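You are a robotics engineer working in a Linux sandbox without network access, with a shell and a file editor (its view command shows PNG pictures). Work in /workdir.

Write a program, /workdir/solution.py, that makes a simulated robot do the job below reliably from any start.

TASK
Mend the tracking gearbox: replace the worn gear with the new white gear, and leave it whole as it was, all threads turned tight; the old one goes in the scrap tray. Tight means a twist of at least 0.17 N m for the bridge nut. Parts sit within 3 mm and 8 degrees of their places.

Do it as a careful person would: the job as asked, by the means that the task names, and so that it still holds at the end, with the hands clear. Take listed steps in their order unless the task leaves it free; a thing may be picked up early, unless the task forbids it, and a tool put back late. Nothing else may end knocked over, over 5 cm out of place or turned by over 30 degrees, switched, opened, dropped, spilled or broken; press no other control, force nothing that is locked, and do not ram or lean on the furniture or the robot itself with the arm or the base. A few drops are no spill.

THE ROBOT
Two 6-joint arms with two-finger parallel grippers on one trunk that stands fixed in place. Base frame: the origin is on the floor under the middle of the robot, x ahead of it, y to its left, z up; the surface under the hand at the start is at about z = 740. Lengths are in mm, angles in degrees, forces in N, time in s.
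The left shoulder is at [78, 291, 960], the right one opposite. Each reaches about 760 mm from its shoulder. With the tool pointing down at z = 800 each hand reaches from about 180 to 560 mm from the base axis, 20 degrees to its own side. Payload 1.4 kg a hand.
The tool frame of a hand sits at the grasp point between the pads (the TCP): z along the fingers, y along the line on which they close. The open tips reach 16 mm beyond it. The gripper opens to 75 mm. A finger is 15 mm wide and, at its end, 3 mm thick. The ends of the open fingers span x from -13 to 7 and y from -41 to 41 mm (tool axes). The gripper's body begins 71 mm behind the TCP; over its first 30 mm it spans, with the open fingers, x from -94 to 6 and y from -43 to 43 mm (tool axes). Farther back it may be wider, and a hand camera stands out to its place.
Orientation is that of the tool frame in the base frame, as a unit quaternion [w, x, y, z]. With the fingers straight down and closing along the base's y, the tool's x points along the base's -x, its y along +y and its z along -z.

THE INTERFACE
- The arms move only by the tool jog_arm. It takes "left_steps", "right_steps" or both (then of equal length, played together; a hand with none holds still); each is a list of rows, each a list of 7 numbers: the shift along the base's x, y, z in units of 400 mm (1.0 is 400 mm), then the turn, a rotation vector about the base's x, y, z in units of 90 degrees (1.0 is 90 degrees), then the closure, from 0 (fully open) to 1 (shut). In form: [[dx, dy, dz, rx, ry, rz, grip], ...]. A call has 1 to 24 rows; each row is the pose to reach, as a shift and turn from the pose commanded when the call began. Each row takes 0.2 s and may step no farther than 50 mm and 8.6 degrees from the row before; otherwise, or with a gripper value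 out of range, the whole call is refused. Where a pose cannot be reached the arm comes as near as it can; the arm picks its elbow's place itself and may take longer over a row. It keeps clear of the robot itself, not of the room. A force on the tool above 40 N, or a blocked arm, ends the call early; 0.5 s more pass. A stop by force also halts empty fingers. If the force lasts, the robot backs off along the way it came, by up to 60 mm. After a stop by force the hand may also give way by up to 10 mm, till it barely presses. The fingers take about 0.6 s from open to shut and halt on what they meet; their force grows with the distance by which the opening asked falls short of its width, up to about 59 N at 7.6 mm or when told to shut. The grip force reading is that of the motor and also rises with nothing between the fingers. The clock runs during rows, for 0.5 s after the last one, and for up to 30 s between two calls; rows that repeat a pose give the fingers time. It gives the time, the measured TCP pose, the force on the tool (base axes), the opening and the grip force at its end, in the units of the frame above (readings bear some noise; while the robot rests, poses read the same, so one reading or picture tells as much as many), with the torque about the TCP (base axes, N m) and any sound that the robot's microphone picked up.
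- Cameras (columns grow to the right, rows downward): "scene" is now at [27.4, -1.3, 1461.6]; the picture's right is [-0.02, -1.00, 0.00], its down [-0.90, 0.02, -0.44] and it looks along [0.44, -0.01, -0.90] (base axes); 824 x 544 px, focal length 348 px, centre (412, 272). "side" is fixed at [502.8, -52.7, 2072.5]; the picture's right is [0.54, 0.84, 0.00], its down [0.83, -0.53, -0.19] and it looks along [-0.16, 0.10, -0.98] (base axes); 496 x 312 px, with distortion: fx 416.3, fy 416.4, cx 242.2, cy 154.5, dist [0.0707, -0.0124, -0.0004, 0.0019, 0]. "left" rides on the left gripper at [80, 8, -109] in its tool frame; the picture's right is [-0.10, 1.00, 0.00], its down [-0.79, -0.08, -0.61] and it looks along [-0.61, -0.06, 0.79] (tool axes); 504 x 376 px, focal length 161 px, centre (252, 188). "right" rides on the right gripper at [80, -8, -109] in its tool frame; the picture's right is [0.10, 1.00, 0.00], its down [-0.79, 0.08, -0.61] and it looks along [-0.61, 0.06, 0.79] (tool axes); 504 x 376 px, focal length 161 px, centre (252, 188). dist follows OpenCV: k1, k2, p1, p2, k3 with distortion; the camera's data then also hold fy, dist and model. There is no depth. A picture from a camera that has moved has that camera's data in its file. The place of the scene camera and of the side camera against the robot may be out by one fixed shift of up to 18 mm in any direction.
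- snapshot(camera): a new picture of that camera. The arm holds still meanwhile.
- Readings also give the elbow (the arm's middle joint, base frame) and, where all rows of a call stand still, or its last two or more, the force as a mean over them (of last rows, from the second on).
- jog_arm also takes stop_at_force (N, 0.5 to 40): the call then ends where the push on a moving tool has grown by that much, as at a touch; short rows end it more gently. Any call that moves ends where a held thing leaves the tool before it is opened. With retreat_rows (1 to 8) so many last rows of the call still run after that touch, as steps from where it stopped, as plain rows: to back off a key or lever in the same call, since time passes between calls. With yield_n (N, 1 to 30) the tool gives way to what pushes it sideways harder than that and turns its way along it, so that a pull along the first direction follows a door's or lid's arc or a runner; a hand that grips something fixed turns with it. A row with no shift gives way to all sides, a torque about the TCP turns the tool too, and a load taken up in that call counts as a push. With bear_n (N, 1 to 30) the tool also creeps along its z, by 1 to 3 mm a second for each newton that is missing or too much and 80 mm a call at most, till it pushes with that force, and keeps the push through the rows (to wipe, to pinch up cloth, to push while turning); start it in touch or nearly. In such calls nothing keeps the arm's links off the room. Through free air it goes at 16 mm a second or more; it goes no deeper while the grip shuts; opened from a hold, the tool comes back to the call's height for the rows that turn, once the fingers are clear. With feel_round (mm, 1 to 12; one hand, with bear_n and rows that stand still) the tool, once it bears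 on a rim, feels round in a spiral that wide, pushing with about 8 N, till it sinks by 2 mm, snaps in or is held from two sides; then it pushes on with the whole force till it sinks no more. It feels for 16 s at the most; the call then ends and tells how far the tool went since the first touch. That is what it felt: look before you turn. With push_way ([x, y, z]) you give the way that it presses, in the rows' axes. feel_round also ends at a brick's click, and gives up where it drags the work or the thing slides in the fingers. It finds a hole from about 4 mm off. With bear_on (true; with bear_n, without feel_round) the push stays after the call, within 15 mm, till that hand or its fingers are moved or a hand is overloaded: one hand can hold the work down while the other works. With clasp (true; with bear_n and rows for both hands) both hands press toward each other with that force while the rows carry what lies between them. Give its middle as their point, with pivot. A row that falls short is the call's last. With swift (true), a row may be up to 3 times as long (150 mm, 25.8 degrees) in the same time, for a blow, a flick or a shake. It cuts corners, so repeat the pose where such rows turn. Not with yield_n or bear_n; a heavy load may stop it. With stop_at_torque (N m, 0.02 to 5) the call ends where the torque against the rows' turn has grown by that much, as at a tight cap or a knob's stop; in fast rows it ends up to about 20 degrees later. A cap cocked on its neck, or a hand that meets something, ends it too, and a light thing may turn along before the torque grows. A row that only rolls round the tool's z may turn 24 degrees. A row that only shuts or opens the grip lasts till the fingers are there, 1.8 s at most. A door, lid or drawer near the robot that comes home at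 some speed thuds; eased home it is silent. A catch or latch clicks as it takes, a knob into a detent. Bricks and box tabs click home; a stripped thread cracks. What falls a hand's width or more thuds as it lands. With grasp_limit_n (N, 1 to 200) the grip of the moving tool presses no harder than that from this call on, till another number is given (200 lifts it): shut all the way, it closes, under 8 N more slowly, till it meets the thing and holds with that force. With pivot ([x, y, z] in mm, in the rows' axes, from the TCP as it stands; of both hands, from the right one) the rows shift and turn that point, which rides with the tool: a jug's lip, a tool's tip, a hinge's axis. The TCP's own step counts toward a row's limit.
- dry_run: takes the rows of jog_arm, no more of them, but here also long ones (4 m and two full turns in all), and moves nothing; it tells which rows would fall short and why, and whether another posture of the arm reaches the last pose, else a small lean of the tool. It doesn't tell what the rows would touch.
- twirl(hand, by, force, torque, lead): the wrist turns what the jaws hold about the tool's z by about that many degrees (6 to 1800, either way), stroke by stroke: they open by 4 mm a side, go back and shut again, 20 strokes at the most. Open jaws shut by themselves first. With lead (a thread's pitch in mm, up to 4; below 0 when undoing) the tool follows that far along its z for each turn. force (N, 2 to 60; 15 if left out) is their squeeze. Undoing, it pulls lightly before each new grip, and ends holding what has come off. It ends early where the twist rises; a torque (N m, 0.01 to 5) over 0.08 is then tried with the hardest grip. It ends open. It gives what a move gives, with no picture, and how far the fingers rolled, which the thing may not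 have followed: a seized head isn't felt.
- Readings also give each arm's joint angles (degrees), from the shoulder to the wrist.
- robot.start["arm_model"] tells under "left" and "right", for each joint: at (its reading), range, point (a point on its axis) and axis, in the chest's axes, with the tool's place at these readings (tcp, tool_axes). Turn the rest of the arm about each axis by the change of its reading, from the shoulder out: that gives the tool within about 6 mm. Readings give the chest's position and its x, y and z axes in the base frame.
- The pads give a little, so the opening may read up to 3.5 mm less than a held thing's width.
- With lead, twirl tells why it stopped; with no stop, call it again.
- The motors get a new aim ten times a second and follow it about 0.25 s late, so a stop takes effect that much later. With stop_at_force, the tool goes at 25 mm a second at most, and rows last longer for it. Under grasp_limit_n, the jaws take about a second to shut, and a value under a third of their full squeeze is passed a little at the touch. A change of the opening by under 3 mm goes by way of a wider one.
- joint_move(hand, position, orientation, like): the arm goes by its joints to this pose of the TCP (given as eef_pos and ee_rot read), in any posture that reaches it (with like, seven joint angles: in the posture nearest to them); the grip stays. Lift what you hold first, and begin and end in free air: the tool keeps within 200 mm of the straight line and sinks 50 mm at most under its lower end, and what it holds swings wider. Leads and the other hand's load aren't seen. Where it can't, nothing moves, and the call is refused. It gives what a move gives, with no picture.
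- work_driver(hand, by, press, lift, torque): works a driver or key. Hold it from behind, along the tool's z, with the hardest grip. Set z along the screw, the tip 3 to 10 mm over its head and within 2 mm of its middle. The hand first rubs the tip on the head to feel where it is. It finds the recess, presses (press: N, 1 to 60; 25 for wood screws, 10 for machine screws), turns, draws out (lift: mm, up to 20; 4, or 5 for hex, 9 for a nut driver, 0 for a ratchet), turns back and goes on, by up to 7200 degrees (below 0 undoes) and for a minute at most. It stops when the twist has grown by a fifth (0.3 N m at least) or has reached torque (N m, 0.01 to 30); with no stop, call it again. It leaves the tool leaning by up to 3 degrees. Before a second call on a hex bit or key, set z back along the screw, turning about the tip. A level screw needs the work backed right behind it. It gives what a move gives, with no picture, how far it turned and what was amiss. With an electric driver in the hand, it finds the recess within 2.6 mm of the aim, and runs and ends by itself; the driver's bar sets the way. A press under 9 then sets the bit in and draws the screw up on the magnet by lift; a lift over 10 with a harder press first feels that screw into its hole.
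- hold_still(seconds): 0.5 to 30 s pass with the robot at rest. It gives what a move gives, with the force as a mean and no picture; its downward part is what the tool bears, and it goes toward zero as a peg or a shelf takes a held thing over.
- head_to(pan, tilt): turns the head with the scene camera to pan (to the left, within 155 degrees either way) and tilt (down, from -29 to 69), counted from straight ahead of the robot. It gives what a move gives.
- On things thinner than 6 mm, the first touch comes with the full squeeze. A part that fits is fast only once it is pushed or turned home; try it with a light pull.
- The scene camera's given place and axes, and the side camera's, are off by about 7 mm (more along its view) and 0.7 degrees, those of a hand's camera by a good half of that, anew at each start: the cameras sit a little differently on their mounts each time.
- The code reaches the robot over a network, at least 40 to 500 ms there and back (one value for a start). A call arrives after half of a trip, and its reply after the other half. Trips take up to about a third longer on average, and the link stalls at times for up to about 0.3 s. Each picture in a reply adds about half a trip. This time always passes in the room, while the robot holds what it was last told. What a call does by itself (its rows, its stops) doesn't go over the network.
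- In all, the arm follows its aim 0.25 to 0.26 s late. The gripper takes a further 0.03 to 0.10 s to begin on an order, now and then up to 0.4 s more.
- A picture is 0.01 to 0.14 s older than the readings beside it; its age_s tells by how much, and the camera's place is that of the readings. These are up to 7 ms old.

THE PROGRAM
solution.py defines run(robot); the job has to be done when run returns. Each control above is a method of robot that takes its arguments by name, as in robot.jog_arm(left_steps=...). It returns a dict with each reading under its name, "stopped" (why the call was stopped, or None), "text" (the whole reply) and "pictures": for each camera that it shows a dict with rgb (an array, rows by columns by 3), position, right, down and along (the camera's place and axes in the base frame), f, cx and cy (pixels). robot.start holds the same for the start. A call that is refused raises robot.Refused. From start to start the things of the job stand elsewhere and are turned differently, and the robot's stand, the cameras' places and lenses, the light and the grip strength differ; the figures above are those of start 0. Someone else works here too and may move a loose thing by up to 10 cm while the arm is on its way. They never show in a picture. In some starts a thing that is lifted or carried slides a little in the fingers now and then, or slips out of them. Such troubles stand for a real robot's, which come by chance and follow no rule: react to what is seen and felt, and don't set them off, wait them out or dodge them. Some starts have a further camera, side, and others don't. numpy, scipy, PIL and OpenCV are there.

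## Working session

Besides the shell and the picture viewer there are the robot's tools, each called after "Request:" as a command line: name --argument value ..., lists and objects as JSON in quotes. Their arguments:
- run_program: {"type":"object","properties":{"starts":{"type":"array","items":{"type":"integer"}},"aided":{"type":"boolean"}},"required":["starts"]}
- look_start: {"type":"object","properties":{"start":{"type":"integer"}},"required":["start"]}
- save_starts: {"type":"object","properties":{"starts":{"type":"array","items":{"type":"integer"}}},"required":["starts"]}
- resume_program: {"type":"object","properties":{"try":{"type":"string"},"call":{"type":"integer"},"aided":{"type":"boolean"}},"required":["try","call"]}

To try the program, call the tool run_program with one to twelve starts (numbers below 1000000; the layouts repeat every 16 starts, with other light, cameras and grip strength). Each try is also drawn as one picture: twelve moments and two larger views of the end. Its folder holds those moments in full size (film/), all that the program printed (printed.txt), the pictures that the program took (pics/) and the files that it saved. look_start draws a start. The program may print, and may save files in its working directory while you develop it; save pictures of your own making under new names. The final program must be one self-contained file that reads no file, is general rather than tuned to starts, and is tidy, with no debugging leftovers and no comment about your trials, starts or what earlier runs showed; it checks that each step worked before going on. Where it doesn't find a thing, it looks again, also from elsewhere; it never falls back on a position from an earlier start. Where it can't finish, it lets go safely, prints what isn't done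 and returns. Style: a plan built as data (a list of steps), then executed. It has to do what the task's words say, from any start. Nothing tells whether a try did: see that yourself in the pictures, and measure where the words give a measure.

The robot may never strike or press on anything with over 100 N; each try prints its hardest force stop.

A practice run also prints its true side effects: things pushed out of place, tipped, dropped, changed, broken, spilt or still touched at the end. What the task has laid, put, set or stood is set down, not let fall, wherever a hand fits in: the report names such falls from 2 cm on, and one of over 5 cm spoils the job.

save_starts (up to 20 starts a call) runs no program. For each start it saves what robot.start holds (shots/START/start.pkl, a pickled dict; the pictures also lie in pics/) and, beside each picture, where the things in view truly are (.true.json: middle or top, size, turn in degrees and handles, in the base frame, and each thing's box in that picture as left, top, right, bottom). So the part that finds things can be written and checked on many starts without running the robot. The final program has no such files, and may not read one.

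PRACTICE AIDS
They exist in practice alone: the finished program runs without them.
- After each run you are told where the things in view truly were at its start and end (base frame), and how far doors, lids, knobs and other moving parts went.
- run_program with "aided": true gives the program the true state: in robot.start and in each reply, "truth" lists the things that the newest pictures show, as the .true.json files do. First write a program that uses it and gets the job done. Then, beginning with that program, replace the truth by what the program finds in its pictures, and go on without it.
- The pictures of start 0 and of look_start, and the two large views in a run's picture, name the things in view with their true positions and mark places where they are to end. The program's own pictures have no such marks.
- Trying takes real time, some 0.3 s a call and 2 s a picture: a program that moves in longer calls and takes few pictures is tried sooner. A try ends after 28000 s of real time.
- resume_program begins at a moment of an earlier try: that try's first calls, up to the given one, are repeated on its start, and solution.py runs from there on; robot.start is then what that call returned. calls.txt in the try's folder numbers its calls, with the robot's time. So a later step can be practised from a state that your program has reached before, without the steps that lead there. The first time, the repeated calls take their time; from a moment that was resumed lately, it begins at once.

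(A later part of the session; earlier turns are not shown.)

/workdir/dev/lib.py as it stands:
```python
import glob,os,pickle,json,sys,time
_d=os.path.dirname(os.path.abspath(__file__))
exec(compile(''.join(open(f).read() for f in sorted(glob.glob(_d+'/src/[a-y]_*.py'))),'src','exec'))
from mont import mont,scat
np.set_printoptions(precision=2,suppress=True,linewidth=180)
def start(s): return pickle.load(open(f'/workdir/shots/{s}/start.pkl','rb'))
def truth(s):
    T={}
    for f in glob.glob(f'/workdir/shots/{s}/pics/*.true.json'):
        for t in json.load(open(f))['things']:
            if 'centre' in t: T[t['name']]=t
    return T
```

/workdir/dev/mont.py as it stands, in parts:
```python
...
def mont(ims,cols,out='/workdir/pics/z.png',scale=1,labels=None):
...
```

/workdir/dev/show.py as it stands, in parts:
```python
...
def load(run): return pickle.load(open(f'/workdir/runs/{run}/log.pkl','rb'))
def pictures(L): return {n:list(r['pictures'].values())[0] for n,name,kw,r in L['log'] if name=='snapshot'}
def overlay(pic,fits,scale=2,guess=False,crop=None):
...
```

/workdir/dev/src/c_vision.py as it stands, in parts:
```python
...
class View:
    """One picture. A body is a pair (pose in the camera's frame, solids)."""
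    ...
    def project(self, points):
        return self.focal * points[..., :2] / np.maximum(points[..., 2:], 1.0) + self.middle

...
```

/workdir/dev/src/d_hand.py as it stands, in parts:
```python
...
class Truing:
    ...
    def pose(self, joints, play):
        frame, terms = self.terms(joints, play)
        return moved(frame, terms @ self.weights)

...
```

```bash
cd /workdir/runs; for s in 0 1 5 7 12 14; do echo "== $s"; cut -c1-220 011_start$s/trace.txt | sed 's/err.*//'; done
```

```text
== 0
the tray was not found
  11 reach left nut [ -0.8   1.5 -35.7   0.2   0.   -0.1] gap 38.0 Fz 2 Mz 0.04 | true [  0 105  84] yaw -90 tilt 0 
  13 reach left nut [ 0.2 -0.6 -0.1 -0.1 -0.1 -0.1] gap 38.0 Fz 1 Mz 0.02 | true [  0 105  84] yaw -90 tilt 0 
  15 turn left nut 1.0 yaw 0.7 J6lag 0.56 grip 58.8 gap 23.6 Fz -2 Mz -0.05 | true [  0 105  84] yaw -90 tilt 0 
  16 turn left nut 2.0 yaw 1.2 J6lag 1.04 grip 59.8 gap 23.6 Fz -3 Mz -0.11 | true [  0 105  84] yaw -89 tilt 0 
  17 turn left nut 3.0 yaw 2.2 J6lag 0.91 grip 58.7 gap 23.6 Fz -1 Mz -0.09 | true [  0 105  84] yaw -88 tilt 0 
  18 turn left nut 4.0 yaw 3.2 J6lag 1.04 grip 59.5 gap 23.6 Fz -2 Mz -0.12 | true [  0 105  84] yaw -87 tilt 0 
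  19 turn left nut 5.0 yaw 4.0 J6lag 1.14 grip 59.0 gap 23.6 Fz 0 Mz -0.15 | true [  0 105  84] yaw -86 tilt 0 
  20 turn left nut 6.0 yaw 5.3 J6lag 1.02 grip 59.2 gap 23.6 Fz -2 Mz -0.12 | true [  0 105  84] yaw -85 tilt 0 
  21 turn left nut 7.0 yaw 6.4 J6lag 0.92 grip 58.9 gap 23.6 Fz 1 Mz -0.12 | true [  0 105  84] yaw -84 tilt 0 
  22 turn left nut 10.0 yaw 9.3 J6lag 1.15 grip 58.7 gap 23.6 Fz -1 Mz -0.09 | true [  0 105  84] yaw -81 tilt 0 
  23 turn left nut 15.0 yaw 14.7 J6lag 0.77 grip 59.1 gap 23.6 Fz -1 Mz -0.11 | true [  0 105  84] yaw -75 tilt 0 
  24 turn left nut 20.0 yaw 19.6 J6lag 0.85 grip 58.9 gap 23.6 Fz -1 Mz -0.05 | true [  0 105  84] yaw -70 tilt 0 
  25 turn left nut 30.0 yaw 29.4 J6lag 1.02 grip 58.5 gap 23.6 Fz -0 Mz -0.04 | true [  0 105  85] yaw -60 tilt 0 
  26 turn left nut 40.0 yaw 39.9 J6lag 0.56 grip 59.1 gap 23.6 Fz -1 Mz -0.04 | true [  0 105  85] yaw -50 tilt 0 
  27 turn left nut 50.0 yaw 49.8 J6lag 0.63 grip 59.4 gap 23.6 Fz -1 Mz -0.03 | true [  0 105  85] yaw -40 tilt 0 
  28 turn left nut 44.0 yaw 44.1 J6lag -0.52 grip 59.3 gap 23.6 Fz -0 Mz 0.07 | true [  0 105  85] yaw -45 tilt 0 
  29 turn left nut 40.0 yaw 40.3 J6lag -0.73 grip 59.3 gap 23.6 Fz -2 Mz 0.01 | true [  0 105  85] yaw -49 tilt 0 
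  30 turn left nut 36.0 yaw 36.3 J6lag -0.77 grip 59.3 gap 23.6 Fz -2 Mz 0.06 | true [  0 105  85] yaw -53 tilt 0 
  31 turn left nut 32.0 yaw 32.3 J6lag -0.75 grip 59.2 gap 23.6 Fz -0 Mz 0.06 | true [  0 105  85] yaw -57 tilt 0 
  32 turn left nut 28.0 yaw 28.1 J6lag -0.53 grip 59.0 gap 23.6 Fz -0 Mz 0.10 | true [  0 105  85] yaw -61 tilt 0 
  33 turn left nut 24.0 yaw 24.2 J6lag -0.64 grip 59.0 gap 23.6 Fz -1 Mz 0.06 | true [  0 105  84] yaw -65 tilt 0 
  34 turn left nut 20.0 yaw 20.1 J6lag -0.53 grip 59.0 gap 23.6 Fz -1 Mz 0.03 | true [  0 105  84] yaw -69 tilt 0 
  35 turn left nut 16.0 yaw 16.6 J6lag -1.02 grip 59.0 gap 23.6 Fz -1 Mz 0.04 | true [  0 105  84] yaw -73 tilt 0 
  36 turn left nut 12.0 yaw 12.5 J6lag -0.92 grip 59.0 gap 23.6 Fz -1 Mz 0.04 | true [  0 105  84] yaw -77 tilt 0 
  37 turn left nut 8.0 yaw 8.5 J6lag -0.99 grip 58.5 gap 23.6 Fz -2 Mz 0.07 | true [  0 105  84] yaw -81 tilt 0 
  38 turn left nut 4.0 yaw 4.6 J6lag -1.05 grip 59.5 gap 23.6 Fz -1 Mz 0.10 | true [  0 105  84] yaw -85 tilt 0 
  39 turn left nut 0.0 yaw 0.8 J6lag -1.22 grip 58.8 gap 23.6 Fz -2 Mz 0.08 | true [  0 105  84] yaw -88 tilt 0 
  40 turn left nut -4.0 yaw -3.0 J6lag -1.50 grip 58.9 gap 23.6 Fz -2 Mz 0.09 | true [  0 105  84] yaw -92 tilt 0 
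  41 turn left nut -8.0 yaw -7.1 J6lag -1.36 grip 59.1 gap 23.6 Fz -2 Mz 0.13 | true [  0 105  84] yaw -96 tilt 0 
  42 turn left nut -12.0 yaw -10.8 J6lag -1.71 grip 59.1 gap 23.6 Fz -2 Mz 0.20 | true [  0 105  84] yaw -100 tilt 0 
  43 turn left nut -16.0 yaw -14.2 J6lag -2.24 grip 59.2 gap 23.6 Fz -3 Mz 0.25 | true [  0 105  84] yaw -103 tilt 0 
  44 turn left nut -20.0 yaw -17.9 J6lag -2.60 grip 59.3 gap 23.6 Fz -3 Mz 0.26 | true [  0 105  84] yaw -107 tilt 0 
  45 turn left nut -24.0 yaw -21.7 J6lag -2.80 grip 59.1 gap 23.6 Fz -1 Mz 0.39 | true [  0 105  84] yaw -110 tilt 0 
  46 turn left nut -28.0 yaw -25.4 J6lag -3.02 grip 59.3 gap 23.4 Fz -2 Mz 0.43 | true [  0 105  84] yaw -112 tilt 0 
  47 turn left nut -32.0 yaw -29.5 J6lag -2.94 grip 60.1 gap 23.2 Fz -1 Mz 0.38 | true [  0 105  84] yaw -113 tilt 0 
  48 turn left nut -36.0 yaw -33.0 J6lag -3.48 grip 59.0 gap 23.2 Fz 0 Mz 0.45 | true [  0 105  84] yaw -114 tilt 0 
  49 turn left nut -40.0 yaw -36.6 J6lag -3.89 grip 59.7 gap 23.2 Fz 0 Mz 0.52 | true [  0 105  84] yaw -117 tilt 0 
  50 turn left nut -44.0 yaw -39.9 J6lag -4.57 grip 58.9 gap 23.2 Fz -1 Mz 0.60 | true [  0 105  84] yaw -120 tilt 0 
  51 turn left nut -48.0 yaw -43.5 J6lag -4.97 grip 58.9 gap 23.2 Fz -0 Mz 0.75 | true [  0 105  84] yaw -123 tilt 0 
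MARK end: call 51, sim 68 s, real 175 s
== 1
the tray was not found
  11 reach left nut [  1.3  -1.6 -37.6   0.2   0.1   0.2] gap 38.0 Fz 2 Mz 0.02 | true [  0 105  84] yaw -90 tilt 0 
  13 reach left nut [-0.1 -1.5 -0.6  0.  -0.1 -0.2] gap 38.0 Fz 2 Mz -0.02 | true [  0 105  84] yaw -90 tilt 0 
  15 turn left nut 70.0 yaw 69.8 J6lag 0.66 grip 54.0 gap 23.6 Fz -0 Mz -0.11 | true [  0 105  85] yaw -21 tilt 0 
   STOPPED stopped in row 19 (left hand): the torque grew by the amount asked; the commanded pose is now the measured one
   NOTE 16 stopped in row 19 (left hand): the torque grew by the amount asked; the commanded pose is now the measured one
  16 turn left nut -10.2 yaw -0.4 J6lag 0.00 grip 54.2 gap 23.6 Fz 1 Mz 0.01 | true [  0 105  84] yaw -91 tilt 0 
   STOPPED stopped in row 3 (left hand): the torque grew by the amount asked; the commanded pose is now the measured one
   NOTE 17 stopped in row 3 (left hand): the torque grew by the amount asked; the commanded pose is now the measured one
  17 turn left nut -80.4 yaw -3.3 J6lag 0.00 grip 54.4 gap 23.6 Fz -0 Mz -0.03 | true [  0 105  84] yaw -94 tilt 0 
   STOPPED stopped in row 3 (left hand): the torque grew by the amount asked; the commanded pose is now the measured one
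   NOTE 18 stopped in row 3 (left hand): the torque grew by the amount asked; the commanded pose is now the measured one
  18 turn left nut -83.3 yaw -7.4 J6lag 0.00 grip 54.2 gap 23.6 Fz -0 Mz -0.03 | true [  0 105  84] yaw -98 tilt 0 
   STOPPED stopped in row 3 (left hand): the torque grew by the amount asked; the commanded pose is now the measured one
   NOTE 19 stopped in row 3 (left hand): the torque grew by the amount asked; the commanded pose is now the measured one
  19 turn left nut -87.4 yaw -12.9 J6lag 0.00 grip 54.2 gap 23.6 Fz -1 Mz -0.02 | true [  0 105  84] yaw -104 tilt 0 
   STOPPED stopped in row 5 (left hand): the torque grew by the amount asked; the commanded pose is now the measured one
   NOTE 20 stopped in row 5 (left hand): the torque grew by the amount asked; the commanded pose is now the measured one
  20 turn left nut -92.9 yaw -23.9 J6lag 0.00 grip 54.4 gap 23.6 Fz 0 Mz 0.00 | true [  0 105  84] yaw -115 tilt 0 
MARK end: call 20, sim 41 s, real 90 s
== 5
the tray was not found
  11 reach left nut [  0.8   1.  -36.1  -0.1  -0.1  -0. ] gap 38.0 Fz 1 Mz 0.06 | true [  0 105  84] yaw -90 tilt 0 
  13 reach left nut [ 0.7 -0.7  0.8 -0.2 -0.1  0. ] gap 38.0 Fz 1 Mz 0.02 | true [  0 105  84] yaw -90 tilt 0 
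  15 turn left nut 70.0 yaw 69.6 J6lag 0.83 grip 59.9 gap 23.8 Fz 1 Mz -0.12 | true [  0 105  85] yaw -20 tilt 0 
  16 turn left nut -90.0 yaw -87.6 J6lag -2.76 grip 60.2 gap 22.9 Fz -1 Mz 0.56 | true [  0 105  84] yaw -131 tilt 0 
  18 turn left nut -90.0 yaw -87.2 J6lag -3.20 grip 59.8 gap 23.2 Fz -0 Mz 0.37 | true [  0 105  84] yaw -131 tilt 0 
   STOPPED stopped in row 6 (left hand): the held thing left the tool; the commanded pose is now the measured one
   NOTE 20 stopped in row 6 (left hand): the held thing left the tool; the commanded pose is now the measured one
  20 turn left nut -90.0 yaw -28.4 J6lag 0.00 grip 42.7 gap 0.0 Fz -1 Mz -0.07 | true [ -1 106  84] yaw -131 tilt 0 
  22 turn left nut -90.0 yaw -85.5 J6lag -4.85 grip 60.3 gap 23.5 Fz -0 Mz 0.44 | true [  0 106  84] yaw -132 tilt 0 
MARK end: call 22, sim 46 s, real 93 s
== 7
  11 reach left nut [ -1.3   0.7 -38.1   0.1   0.5  -0.2] gap 38.0 Fz 2 Mz 0.03 | true [  0 105  84] yaw -90 tilt 0 
  13 reach left nut [ 0.1  0.1 -0.8 -0.  -0.1  0.1] gap 38.0 Fz 1 Mz 0.05 | true [  0 105  84] yaw -90 tilt 0 
  15 turn left nut 70.0 yaw 69.9 J6lag 0.48 grip 55.4 gap 23.8 Fz 0 Mz -0.07 | true [  0 105  85] yaw -20 tilt 0 
  16 turn left nut -50.0 yaw -46.8 J6lag -3.65 grip 54.8 gap 23.5 Fz 1 Mz 0.45 | true [  0 105  84] yaw -125 tilt 0 
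[0.09, -0.04, 0.4] [0.0, 0.03, -0.04]
   STOPPED stopped in row 16 (left hand): the held thing left the tool; the commanded pose is now the measured one
   NOTE 19 stopped in row 16 (left hand): the held thing left the tool; the commanded pose is now the measured one
  19 turn left nut -50.0 yaw -3.4 J6lag 0.00 grip 42.2 gap 0.0 Fz -0 Mz -0.05 | true [ -2 105  84] yaw -125 tilt 0 
[-0.02, -0.06, 0.0] [-0.01, 0.02, 0.01]
   STOPPED stopped in row 16 (left hand): the held thing left the tool; the commanded pose is now the measured one
   NOTE 22 stopped in row 16 (left hand): the held thing left the tool; the commanded pose is now the measured one
  22 turn left nut -50.0 yaw -4.5 J6lag 0.00 grip 42.4 gap 0.0 Fz 0 Mz 0.02 | true [ -4 105  84] yaw -125 tilt 0 
[0.01, -0.04, 0.0] [-0.02, 0.01, 0.03]
   STOPPED stopped in row 16 (left hand): the held thing left the tool; the commanded pose is now the measured one
   NOTE 25 stopped in row 16 (left hand): the held thing left the tool; the commanded pose is now the measured one
  25 turn left nut -50.0 yaw -4.5 J6lag 0.00 grip 42.1 gap 0.0 Fz 0 Mz -0.04 | true [ -5 105  84] yaw -126 tilt 0 
[-0.01, -0.03, -0.05] [-0.02, -0.01, 0.01]
MARK end: call 27, sim 65 s, real 141 s
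== 12
the tray was not found
  11 reach left nut [ -1.7  -1.1 -35.3   0.2   0.3  -0. ] gap 38.0 Fz 2 Mz 0.04 | true [  0 105  84] yaw -90 tilt 0 
  13 reach left nut [-1.1 -1.3 -0.3 -0.  -0.2  0. ] gap 38.0 Fz 2 Mz -0.03 | true [  0 105  84] yaw -90 tilt 0 
  15 turn left nut 70.0 yaw 70.0 J6lag 0.39 grip 57.3 gap 23.5 Fz 0 Mz -0.08 | true [  0 105  85] yaw -20 tilt 0 
force 10
  18 turn left nut -20.0 yaw -19.5 J6lag -0.96 grip 10.4 gap 24.2 Fz 2 Mz 0.11 | true [  0 105  84] yaw -95 tilt 0 
force 20
  21 turn left nut -20.0 yaw -18.8 J6lag -1.66 grip 18.5 gap 24.0 Fz 2 Mz 0.16 | true [  0 105  84] yaw -101 tilt 0 
force 30
   STOPPED stopped in row 16 (left hand): the held thing left the tool; the commanded pose is now the measured one
   NOTE 24 stopped in row 16 (left hand): the held thing left the tool; the commanded pose is now the measured one
  24 turn left nut -20.0 yaw -19.7 J6lag 0.00 grip 0.2 gap 0.0 Fz 1 Mz -0.02 | true [  0 105  84] yaw -107 tilt 0 
force 40
  27 turn left nut -20.0 yaw -17.4 J6lag -3.04 grip 32.6 gap 23.5 Fz 2 Mz 0.38 | true [  0 105  84] yaw -110 tilt 0 
force 50
   STOPPED stopped in row 16 (left hand): the held thing left the tool; the commanded pose is now the measured one
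   NOTE 30 stopped in row 16 (left hand): the held thing left the tool; the commanded pose is now the measured one
  30 turn left nut -20.0 yaw -7.1 J6lag 0.00 grip 44.0 gap 0.0 Fz 0 Mz -0.02 | true [ -1 106  84] yaw -120 tilt 0 
force 200
  33 turn left nut -20.0 yaw -14.9 J6lag -5.61 grip 56.9 gap 23.8 Fz 3 Mz 0.72 | true [ -1 106  84] yaw -130 tilt 0 
MARK end: call 33, sim 73 s, real 153 s
== 14
  11 reach left nut [  0.1  -2.6 -32.9  -0.3   0.4  -0.1] gap 38.0 Fz 0 Mz 0.02 | true [  0 105  84] yaw -90 tilt 0 
  13 reach left nut [ 0.6  0.8 -1.1  0.  -0.1 -0.2] gap 38.0 Fz 1 Mz 0.00 | true [  0 105  84] yaw -90 tilt 0 
  15 turn left nut 70.0 yaw 69.6 J6lag 0.70 grip 59.9 gap 23.8 Fz 1 Mz -0.11 | true [  0 105  85] yaw -20 tilt 0 
   NOTE 16 fingers rolled: 120.0
   NOTE 16 strokes: 3
  16 twirl left nut 0.2 gap 38.3 Fz 2 Mz 0.02 | true [  0 105  84] yaw -99 tilt 0 
   STOPPED the grip shut on nothing
   NOTE 17 fingers rolled: 60.0
   NOTE 17 strokes: 1
   NOTE 17 stopped: the grip shut on nothing
  17 twirl left nut 0.2 gap 41.5 Fz 1 Mz 0.13 | true [  0 105  84] yaw -102 tilt 0 
   STOPPED the jaws are shut, and hold nothing
   NOTE 18 fingers rolled: 0.0
   NOTE 18 strokes: 0
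   NOTE 18 stopped: the jaws are shut, and hold nothing
  18 twirl left nut 0.4 gap 38.3 Fz 1 Mz 0.25 | true [  0 105  84] yaw -102 tilt 0 
MARK end: call 18, sim 96 s, real 149 s
```

```bash
cd /workdir/dev
python3 - <<'EOF'
from show import *
ims=[]
for run in ['010_start0','010_start1','010_start5','010_start12','010_start3','010_start7']:
    L=load(run); P=pictures(L); F=[f for f in L['fits'] if f['pic']==3 and f['solids'][0][1]!='dark']
    print(run,[(f['solids'][0][1],f['matched'],round(f['share'],2)) for f in F])
    v=View(P[3]); c=v.project(F[0]['frame'][:3,3]).astype(int)
    ims.append(overlay(P[3],F,5,False,(c[0]-50,c[1]-40,c[0]+50,c[1]+40)))
mont(ims,3)
EOF
```

```text
010_start0 [('red', 82, 0.51), ('red', 2, 0.01), ('red', 0, 0.0)]
010_start1 [('red', 90, 0.4), ('red', 0, 0.0), ('red', 0, 0.0)]
010_start5 [('red', 119, 0.53), ('red', 2, 0.02), ('red', 1, 0.01)]
010_start12 [('red', 99, 0.44), ('red', 0, 0.0), ('red', 0, 0.0)]
010_start3 [('red', 110, 0.68), ('white', 105, 1.0)]
010_start7 [('red', 101, 0.62), ('white', 114, 1.0)]
```

View /workdir/pics/z.png

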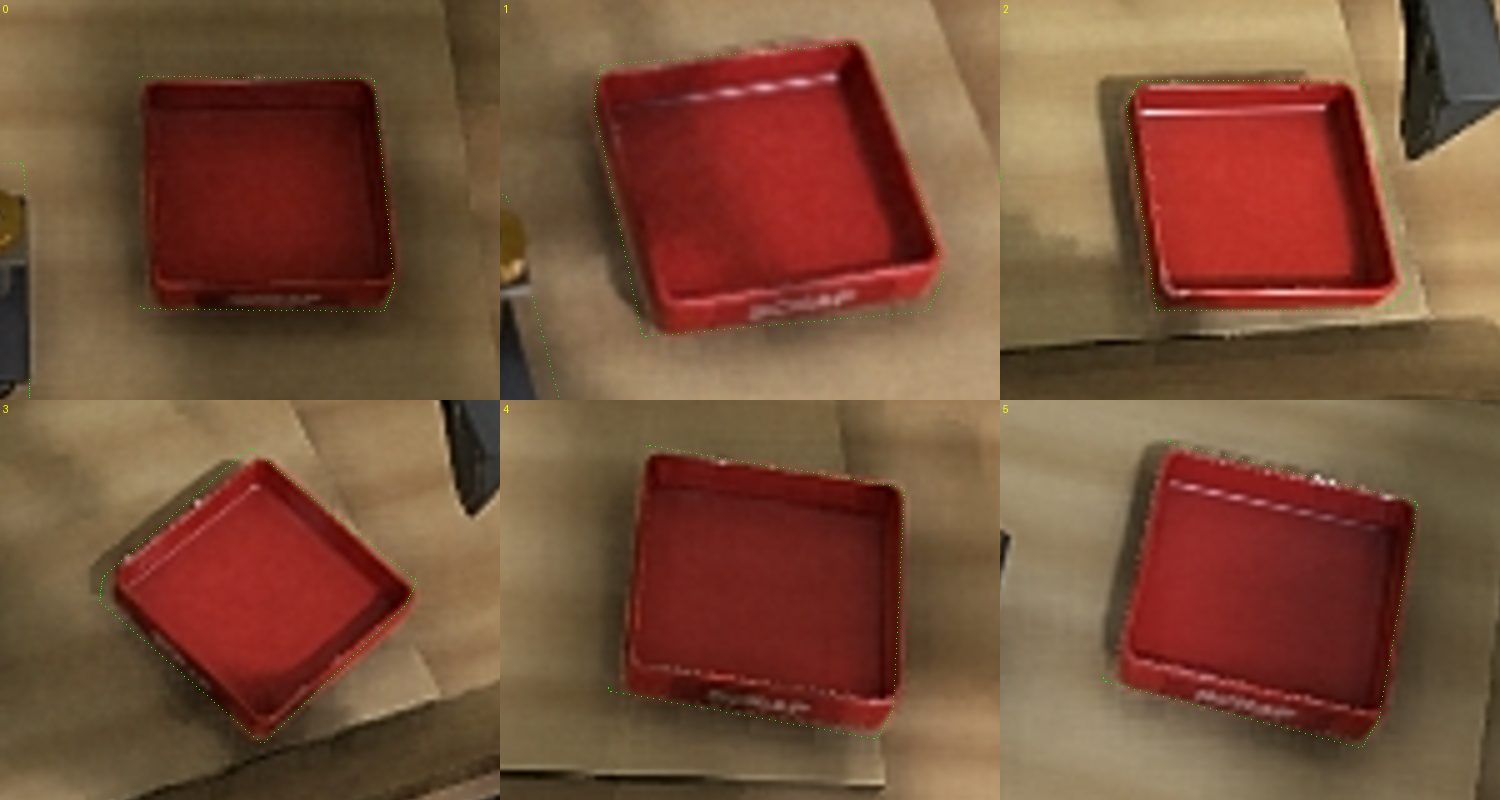

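```bash
cd /workdir; ls dev dev/src dev/exp runs; wc -l dev/src/*; cat dev/build.sh
```

```text
dev:
ba.py
base0.py
build.sh
exp
fing.py
fit003.pkl
fit003b.pkl
fit004.pkl
kin0.py
lag.py
lib.py
mont.py
qe.pkl
show.py
src
t1.py
t10.py
t11.py
t12.py
t2.py
t3.py
t4.py
t5.py
t6.py
t7.py
t8.py
t9.py
vis0.py

dev/exp:
e1.py
e2.py
e3.py
e4.py
e5.py

dev/src:
a_geometry.py
b_models.py
c_vision.py
d_hand.py
e_bench.py
f_grips.py
g_job.py
z_dev.py

runs:
002_start0
003_start0
004_start0
005_start0
006_start13
007_start0
007_start3
007_start5
008_start0
009_start0
009_start3
009_start5
009_start7
010_start0
010_start1
010_start12
010_start3
010_start5
010_start7
011_start0
011_start1
011_start12
011_start14
011_start5
011_start7
   93 dev/src/a_geometry.py
  195 dev/src/b_models.py
  280 dev/src/c_vision.py
  275 dev/src/d_hand.py
  165 dev/src/e_bench.py
  112 dev/src/f_grips.py
  234 dev/src/g_job.py
   69 dev/src/z_dev.py
 1423 total
#!/bin/bash
# build.sh experiment.py -> dev solution ; build.sh (no args) -> final
cd /workdir/dev
if [ -n "$1" ]; then cat src/[a-y]_*.py src/z_dev.py "$1" > ../solution.py; else cat src/[a-y]_*.py > ../solution.py; fi
python3 -m py_compile ../solution.py; rm -rf ../__pycache__
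```

```bash
cd /workdir/dev; cat src/a_geometry.py src/b_models.py
```

```text
"""Replace the worn gear of the tracking gearbox.

Everything is measured against the gearbox itself: a model of it is fitted to
the hand cameras' pictures, which tells where the fingers truly are. Lengths
are in mm; angles are in radians unless a name or a comment says degrees.
"""
from collections import namedtuple

import cv2
import numpy as np
from scipy.optimize import least_squares
from scipy.spatial.transform import Rotation

UP = np.array([0.0, 0.0, 1.0])


class Trouble(Exception):
    """A step did not work."""


# ---------------------------------------------------------------- geometry

def turn(vector):
    return cv2.Rodrigues(np.array(vector, float))[0]


def turn_of(matrix):
    return Rotation.from_matrix(matrix).as_rotvec()


def pose(rotation=np.eye(3), place=(0, 0, 0)):
    out = np.eye(4)
    out[:3, :3], out[:3, 3] = rotation, place
    return out


def shift(x=0.0, y=0.0, z=0.0):
    return pose(place=(x, y, z))


def inverse(frame):
    return pose(frame[:3, :3].T, -frame[:3, :3].T @ frame[:3, 3])


def apply(frame, points):
    return np.asarray(points, float) @ frame[:3, :3].T + frame[:3, 3]


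def twist(step, about=np.zeros(3)):
    """The motion that shifts a point by step[:3] and turns round it by step[3:]."""
    rotation = turn(step[3:])
    return pose(rotation, about - rotation @ about + step[:3])


def difference(to, start):
    """Shift of the origin and turn from one frame to another."""
    return np.r_[to[:3, 3] - start[:3, 3], turn_of(to[:3, :3] @ start[:3, :3].T)]


def moved(frame, step):
    return twist(step, frame[:3, 3]) @ frame


def skew(v):
    return np.array([[0, -v[2], v[1]], [v[2], 0, -v[0]], [-v[1], v[0], 0]])


def carry(lever):
    """Maps a small shift and turn at one point to those at that point plus lever."""
    out = np.eye(6)
    out[:3, 3:] = -skew(lever)
    return out


def heading(frame):
    return np.arctan2(frame[1, 1], frame[0, 1]) - np.pi / 2


def tilt(frame):
    return np.arccos(np.clip(frame[2, 2], -1, 1))


def level(frame):
    """The same frame, stood upright by the shortest turn."""
    axis = np.cross(frame[:3, 2], UP)
    return moved(frame, np.r_[0, 0, 0, axis * tilt(frame) / max(np.linalg.norm(axis), 1e-9)])


def pointing_down(yaw, lean):
    """Tool axes for a yaw and a lean about the closing line, both in degrees."""
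    return turn(np.radians(yaw) * UP) @ turn([0, -np.radians(lean), 0]) @ np.diag([-1.0, 1.0, -1.0])


# ---------------------------------------------------------------- shapes of the things

COLOURS = {
    "wood": (165, 135, 92), "dark": (58, 62, 70), "steel": (135, 135, 125), "hole": (45, 45, 42),
    "brass": (150, 110, 22), "orange": (190, 75, 25), "blue": (45, 70, 175), "worn": (140, 105, 65),
    "white": (195, 195, 185), "red": (140, 25, 25),
}

# An upright box (half sizes a, b) or cylinder (radius a). "edges" tells which
# of its edges are worth measuring: its "outline", the rim of its "top", or None.
Solid = namedtuple("Solid", "round colour x y low high a b edges")


def box(colour, x, y, low, high, a, b, edges="outline"):
    return Solid(False, colour, x, y, low, high, a, b, edges)


def cylinder(colour, x, y, low, high, radius, edges="outline"):
    return Solid(True, colour, x, y, low, high, radius, radius, edges)


def gear_shape(colour, hub, rim=28.4):
    return [cylinder(colour, 0, 0, 0, 7.5, rim), cylinder(colour, 0, 0, 7.5, 18, hub, None),
            cylinder("hole", 0, 0, 18, 18.02, 3.0, "top")]


# The gearbox's frame lies on the board under its middle, y towards the motor.
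POSTS = (105.0, -105.0)
SHAFTS = (24.0, -13.5, -51.0)
STUD_TOP, SHAFT_TOP = 90.0, 76.0
CHASSIS = (
    [box("dark", 0, 0, 24, 30.6, 44.4, 119.3), cylinder("brass", 0, 61.5, 33, 41, 9, None)]
    + [cylinder("steel", 0, y, 30.6, 71, 6.8) for y in POSTS]
    + [cylinder("steel", 0, y, 71, STUD_TOP, 3) for y in POSTS]
    + [cylinder("steel", 0, y, 30.6, SHAFT_TOP, 2.5) for y in SHAFTS]
    + [cylinder("hole", x, y, 0, 24, 9, None) for x in (-35, 35) for y in (-108, 108)]
)
RESTS = [box("wood", 110, y, 0, 10, 22, 4, None) for y in (-50, 50)]
BOARD_X, BOARD_Y, BOARD_THICKNESS = (-130.0, 190.0), (-330.0, 330.0), 9.0
BEHIND_BOARD = [box("wood", 305, 0, 0, 260, 100, 330, None)]
NUT = [cylinder("brass", 0, 0, 4.3, 14.8, 12.35), cylinder("brass", 0, 0, 0, 4.3, 7, None),
       cylinder("hole", 0, 0, 14.8, 14.82, 3.6, "top")]
PLATE = ([box("steel", 0, 0, 0, 6, 12.1, 118.1)]
         + [cylinder("hole", 0, y, 6, 6.02, 3.6, "top") for y in SHAFTS])
TRAY = ([box("red", 0, 0, 0, 4, 55, 55, None)]
        + [box("red", s * 53.5, 0, 0, 25, 1.5, 55) for s in (-1, 1)]
        + [box("red", 0, s * 53.5, 0, 25, 55, 1.5) for s in (-1, 1)])

# seat: the part's foot in the gearbox's frame; pin: top of what it slides onto;
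# width: across the grip; tips: height of the fingertips over its foot when held.
Kind = namedtuple("Kind", "solids seat pin width tips")
KINDS = {
    "left nut": Kind(NUT, (0, POSTS[0], 77), STUD_TOP, 23.5, 3.5),
    "right nut": Kind(NUT, (0, POSTS[1], 77), STUD_TOP, 23.5, 3.5),
    "plate": Kind(PLATE, (0, 0, 71), STUD_TOP, 23, 0.0),
    "orange gear": Kind(gear_shape("orange", 7), (0, SHAFTS[2], 51), SHAFT_TOP, 14, 9.5),
    "blue gear": Kind(gear_shape("blue", 9), (0, SHAFTS[1], 42), SHAFT_TOP, 18, 9.5),
    "worn gear": Kind(gear_shape("worn", 9, 27), (0, SHAFTS[0], 33), SHAFT_TOP, 18, 9.5),
    "white gear": Kind(gear_shape("white", 9), (0, SHAFTS[0], 33), SHAFT_TOP, 18, 9.5),
    "tray": Kind(TRAY, None, None, None, None),
}


def offset_solids(solids, by):
    return [s._replace(x=s.x + by[0], y=s.y + by[1], low=s.low + by[2], high=s.high + by[2]) for s in solids]


def footprint(solids, spacing=6.0):
    """Points that cover a thing as seen from above, at the height of its widest solid's top."""
    main = solids[0]
    x, y = np.meshgrid(*(np.linspace(-half, half, int(2 * half / spacing) + 2) for half in (main.a, main.b)))
    if main.round:
        x, y = np.array([x, y]) * np.maximum(np.abs(x), np.abs(y)) / (np.hypot(x, y) + 1e-9)
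    return np.c_[x.ravel(), y.ravel(), np.full(x.size, main.high)]


def ray_depth(solid, origin, rays):
    """How far along each ray the solid is met (infinite where it is missed)."""
    x, y = origin[0] - solid.x, origin[1] - solid.y
    with np.errstate(divide="ignore", invalid="ignore"):
        spans = [((solid.low - origin[2]) / rays[:, 2], (solid.high - origin[2]) / rays[:, 2])]
        if solid.round:
            a, b = rays[:, 0] ** 2 + rays[:, 1] ** 2, x * rays[:, 0] + y * rays[:, 1]
            root = np.sqrt(b * b - a * (x * x + y * y - solid.a ** 2))
            spans.append(((-b - root) / a, (-b + root) / a))
        else:
            spans.append(((-solid.a - x) / rays[:, 0], (solid.a - x) / rays[:, 0]))
            spans.append(((-solid.b - y) / rays[:, 1], (solid.b - y) / rays[:, 1]))
        enter = np.max([np.minimum(*span) for span in spans], 0)
        leave = np.min([np.maximum(*span) for span in spans], 0)
        return np.where((enter < leave) & (enter > 0), enter, np.inf)


def clearance(points, bodies):
    """The least distance from any of the points to any solid of the bodies."""
    least = np.inf
    for frame, solids in bodies:
        local = apply(inverse(frame), points)
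        for s in solids:
            x, y = np.abs(local[:, 0] - s.x), np.abs(local[:, 1] - s.y)
            z = np.maximum(s.low - local[:, 2], local[:, 2] - s.high)
            gaps = np.c_[np.hypot(x, y) - s.a, z] if s.round else np.c_[x - s.a, y - s.b, z]
            least = min(least, (np.linalg.norm(np.maximum(gaps, 0), axis=1) + np.minimum(gaps.max(1), 0)).min())
    return least


def segment(start, end, outward, count):
    """Points on a straight edge, each with the edge's direction and its outward side."""
    start, end = np.array(start, float), np.array(end, float)
    along = (end - start) / np.linalg.norm(end - start)
    points = start + (end - start) * ((np.arange(count) + 0.5) / count)[:, None]
    return np.hstack([points, np.tile(np.r_[along, outward], (count, 1))])


def outline(solid, eye, spacing=2.5):
    """Edge points of a solid as seen from the eye, in the form that segment gives."""
    middle = np.array([solid.x, solid.y, (solid.low + solid.high) / 2])
    half = np.array([solid.a, solid.b, (solid.high - solid.low) / 2])
    eye = eye - middle
    rows = []

    def straight(centre, reach, outward):
        count = max(1, int(2 * np.linalg.norm(reach) / spacing))
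        rows.append(segment(middle + centre - reach, middle + centre + reach, outward, count))

    if not solid.round:
        axes = np.eye(3)
        for i, j, k in ((0, 1, 2), (0, 2, 1), (1, 2, 0)):
            for si, sj in ((-1, -1), (-1, 1), (1, -1), (1, 1)):
                if (si * eye[i] > half[i]) != (sj * eye[j] > half[j]):
                    outward = si * axes[i] + sj * axes[j]
                    straight(outward * half, axes[k] * half[k], outward)
        return np.vstack(rows)
    angles = np.linspace(0, 2 * np.pi, max(16, int(9 * solid.a / spacing)), endpoint=False)
    radial = np.c_[np.cos(angles), np.sin(angles), 0 * angles]
    around = np.cross(UP, radial)
    if solid.edges == "top":
        return np.hstack([middle + radial * solid.a + half[2] * UP, around, radial])
    for end in (-1, 1):
        shown = (radial @ eye > solid.a) != (end * eye[2] > half[2])
        rows.append(np.hstack([middle + radial * solid.a + end * half[2] * UP, around, radial + end * UP])[shown])
    distance = np.hypot(eye[0], eye[1])
    if distance > 1.2 * solid.a:
        for side in (-1, 1):
            angle = np.arctan2(eye[1], eye[0]) + side * np.arccos(solid.a / distance)
            outward = np.array([np.cos(angle), np.sin(angle), 0])
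            straight(outward * solid.a, half[2] * UP, outward)
    return np.vstack(rows)


# ---------------------------------------------------------------- shape of the hand (tool frame)

TIP = 15.0


def finger_back(z):
    return -8.5 - 0.87 * np.maximum(12.5 - z, 0)


def finger_thickness(z):
    return 2.8 + 0.18 * (14 - z) + 0.24 * np.maximum(-13.5 - z, 0)


def finger_edges(gap):
    """The edges of the two fingers that the hand's own camera sees."""
    g = gap / 2
    one = np.vstack([
        segment((6, g + 2.7, 13), (6, g + 7.3, -12.5), (0, 1, 0), 14),
        segment((6, g + 8.2, -14.5), (6, g + 21.5, -46.5), (0, 1, 0), 20),
        segment((6, g + 0.3, 14.25), (6, g + 2.5, 14.25), (0, 0, 1), 3),
        segment((4, g - 0.2, 14), (-7, g - 0.2, 14), (0, -1, 0), 5),
        segment((-10.5, g + 0.2, 10.4), (-22, g + 0.35, -2.7), (0, -1, 0), 9)])
    return np.vstack([one, one * np.tile([1, -1, 1], 3)])


def hand_hulls(gap):
    """Corner points of convex pieces that together cover the hand as its camera sees it."""
    hulls = [[(x, y, z) for x in (7, -60) for y in (-75, 75) for z in (-58, -105)]]
    for side in (-1, 1):
        for heights in ((14.3, -13.5), (-13.5, -72)):
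            hulls.append([(x, side * (gap / 2 + y), z) for z in heights
                          for x in (6, finger_back(z)) for y in (0, finger_thickness(z))])
    return hulls


def hand_points(gap):
    """Points on the fingers, the gripper's body and the camera, to test for clearance."""
    points = [(x, side * (gap / 2 + y), z) for z in np.arange(TIP, -60, -5) for side in (-1, 1)
              for x in np.linspace(finger_back(z), 7, int(-finger_back(z) / 6) + 2)
              for y in (0, finger_thickness(z))]
    points += [(x, y, -60) for x in np.linspace(-94, 6, 11) for y in np.linspace(-60, 60, 13)]
    points += [(80 + x, y, -109 + z) for x in (-18, 0, 18) for y in (-24, -12, 0, 12, 24) for z in (-18, 0, 18)]
    return np.array(points)
```

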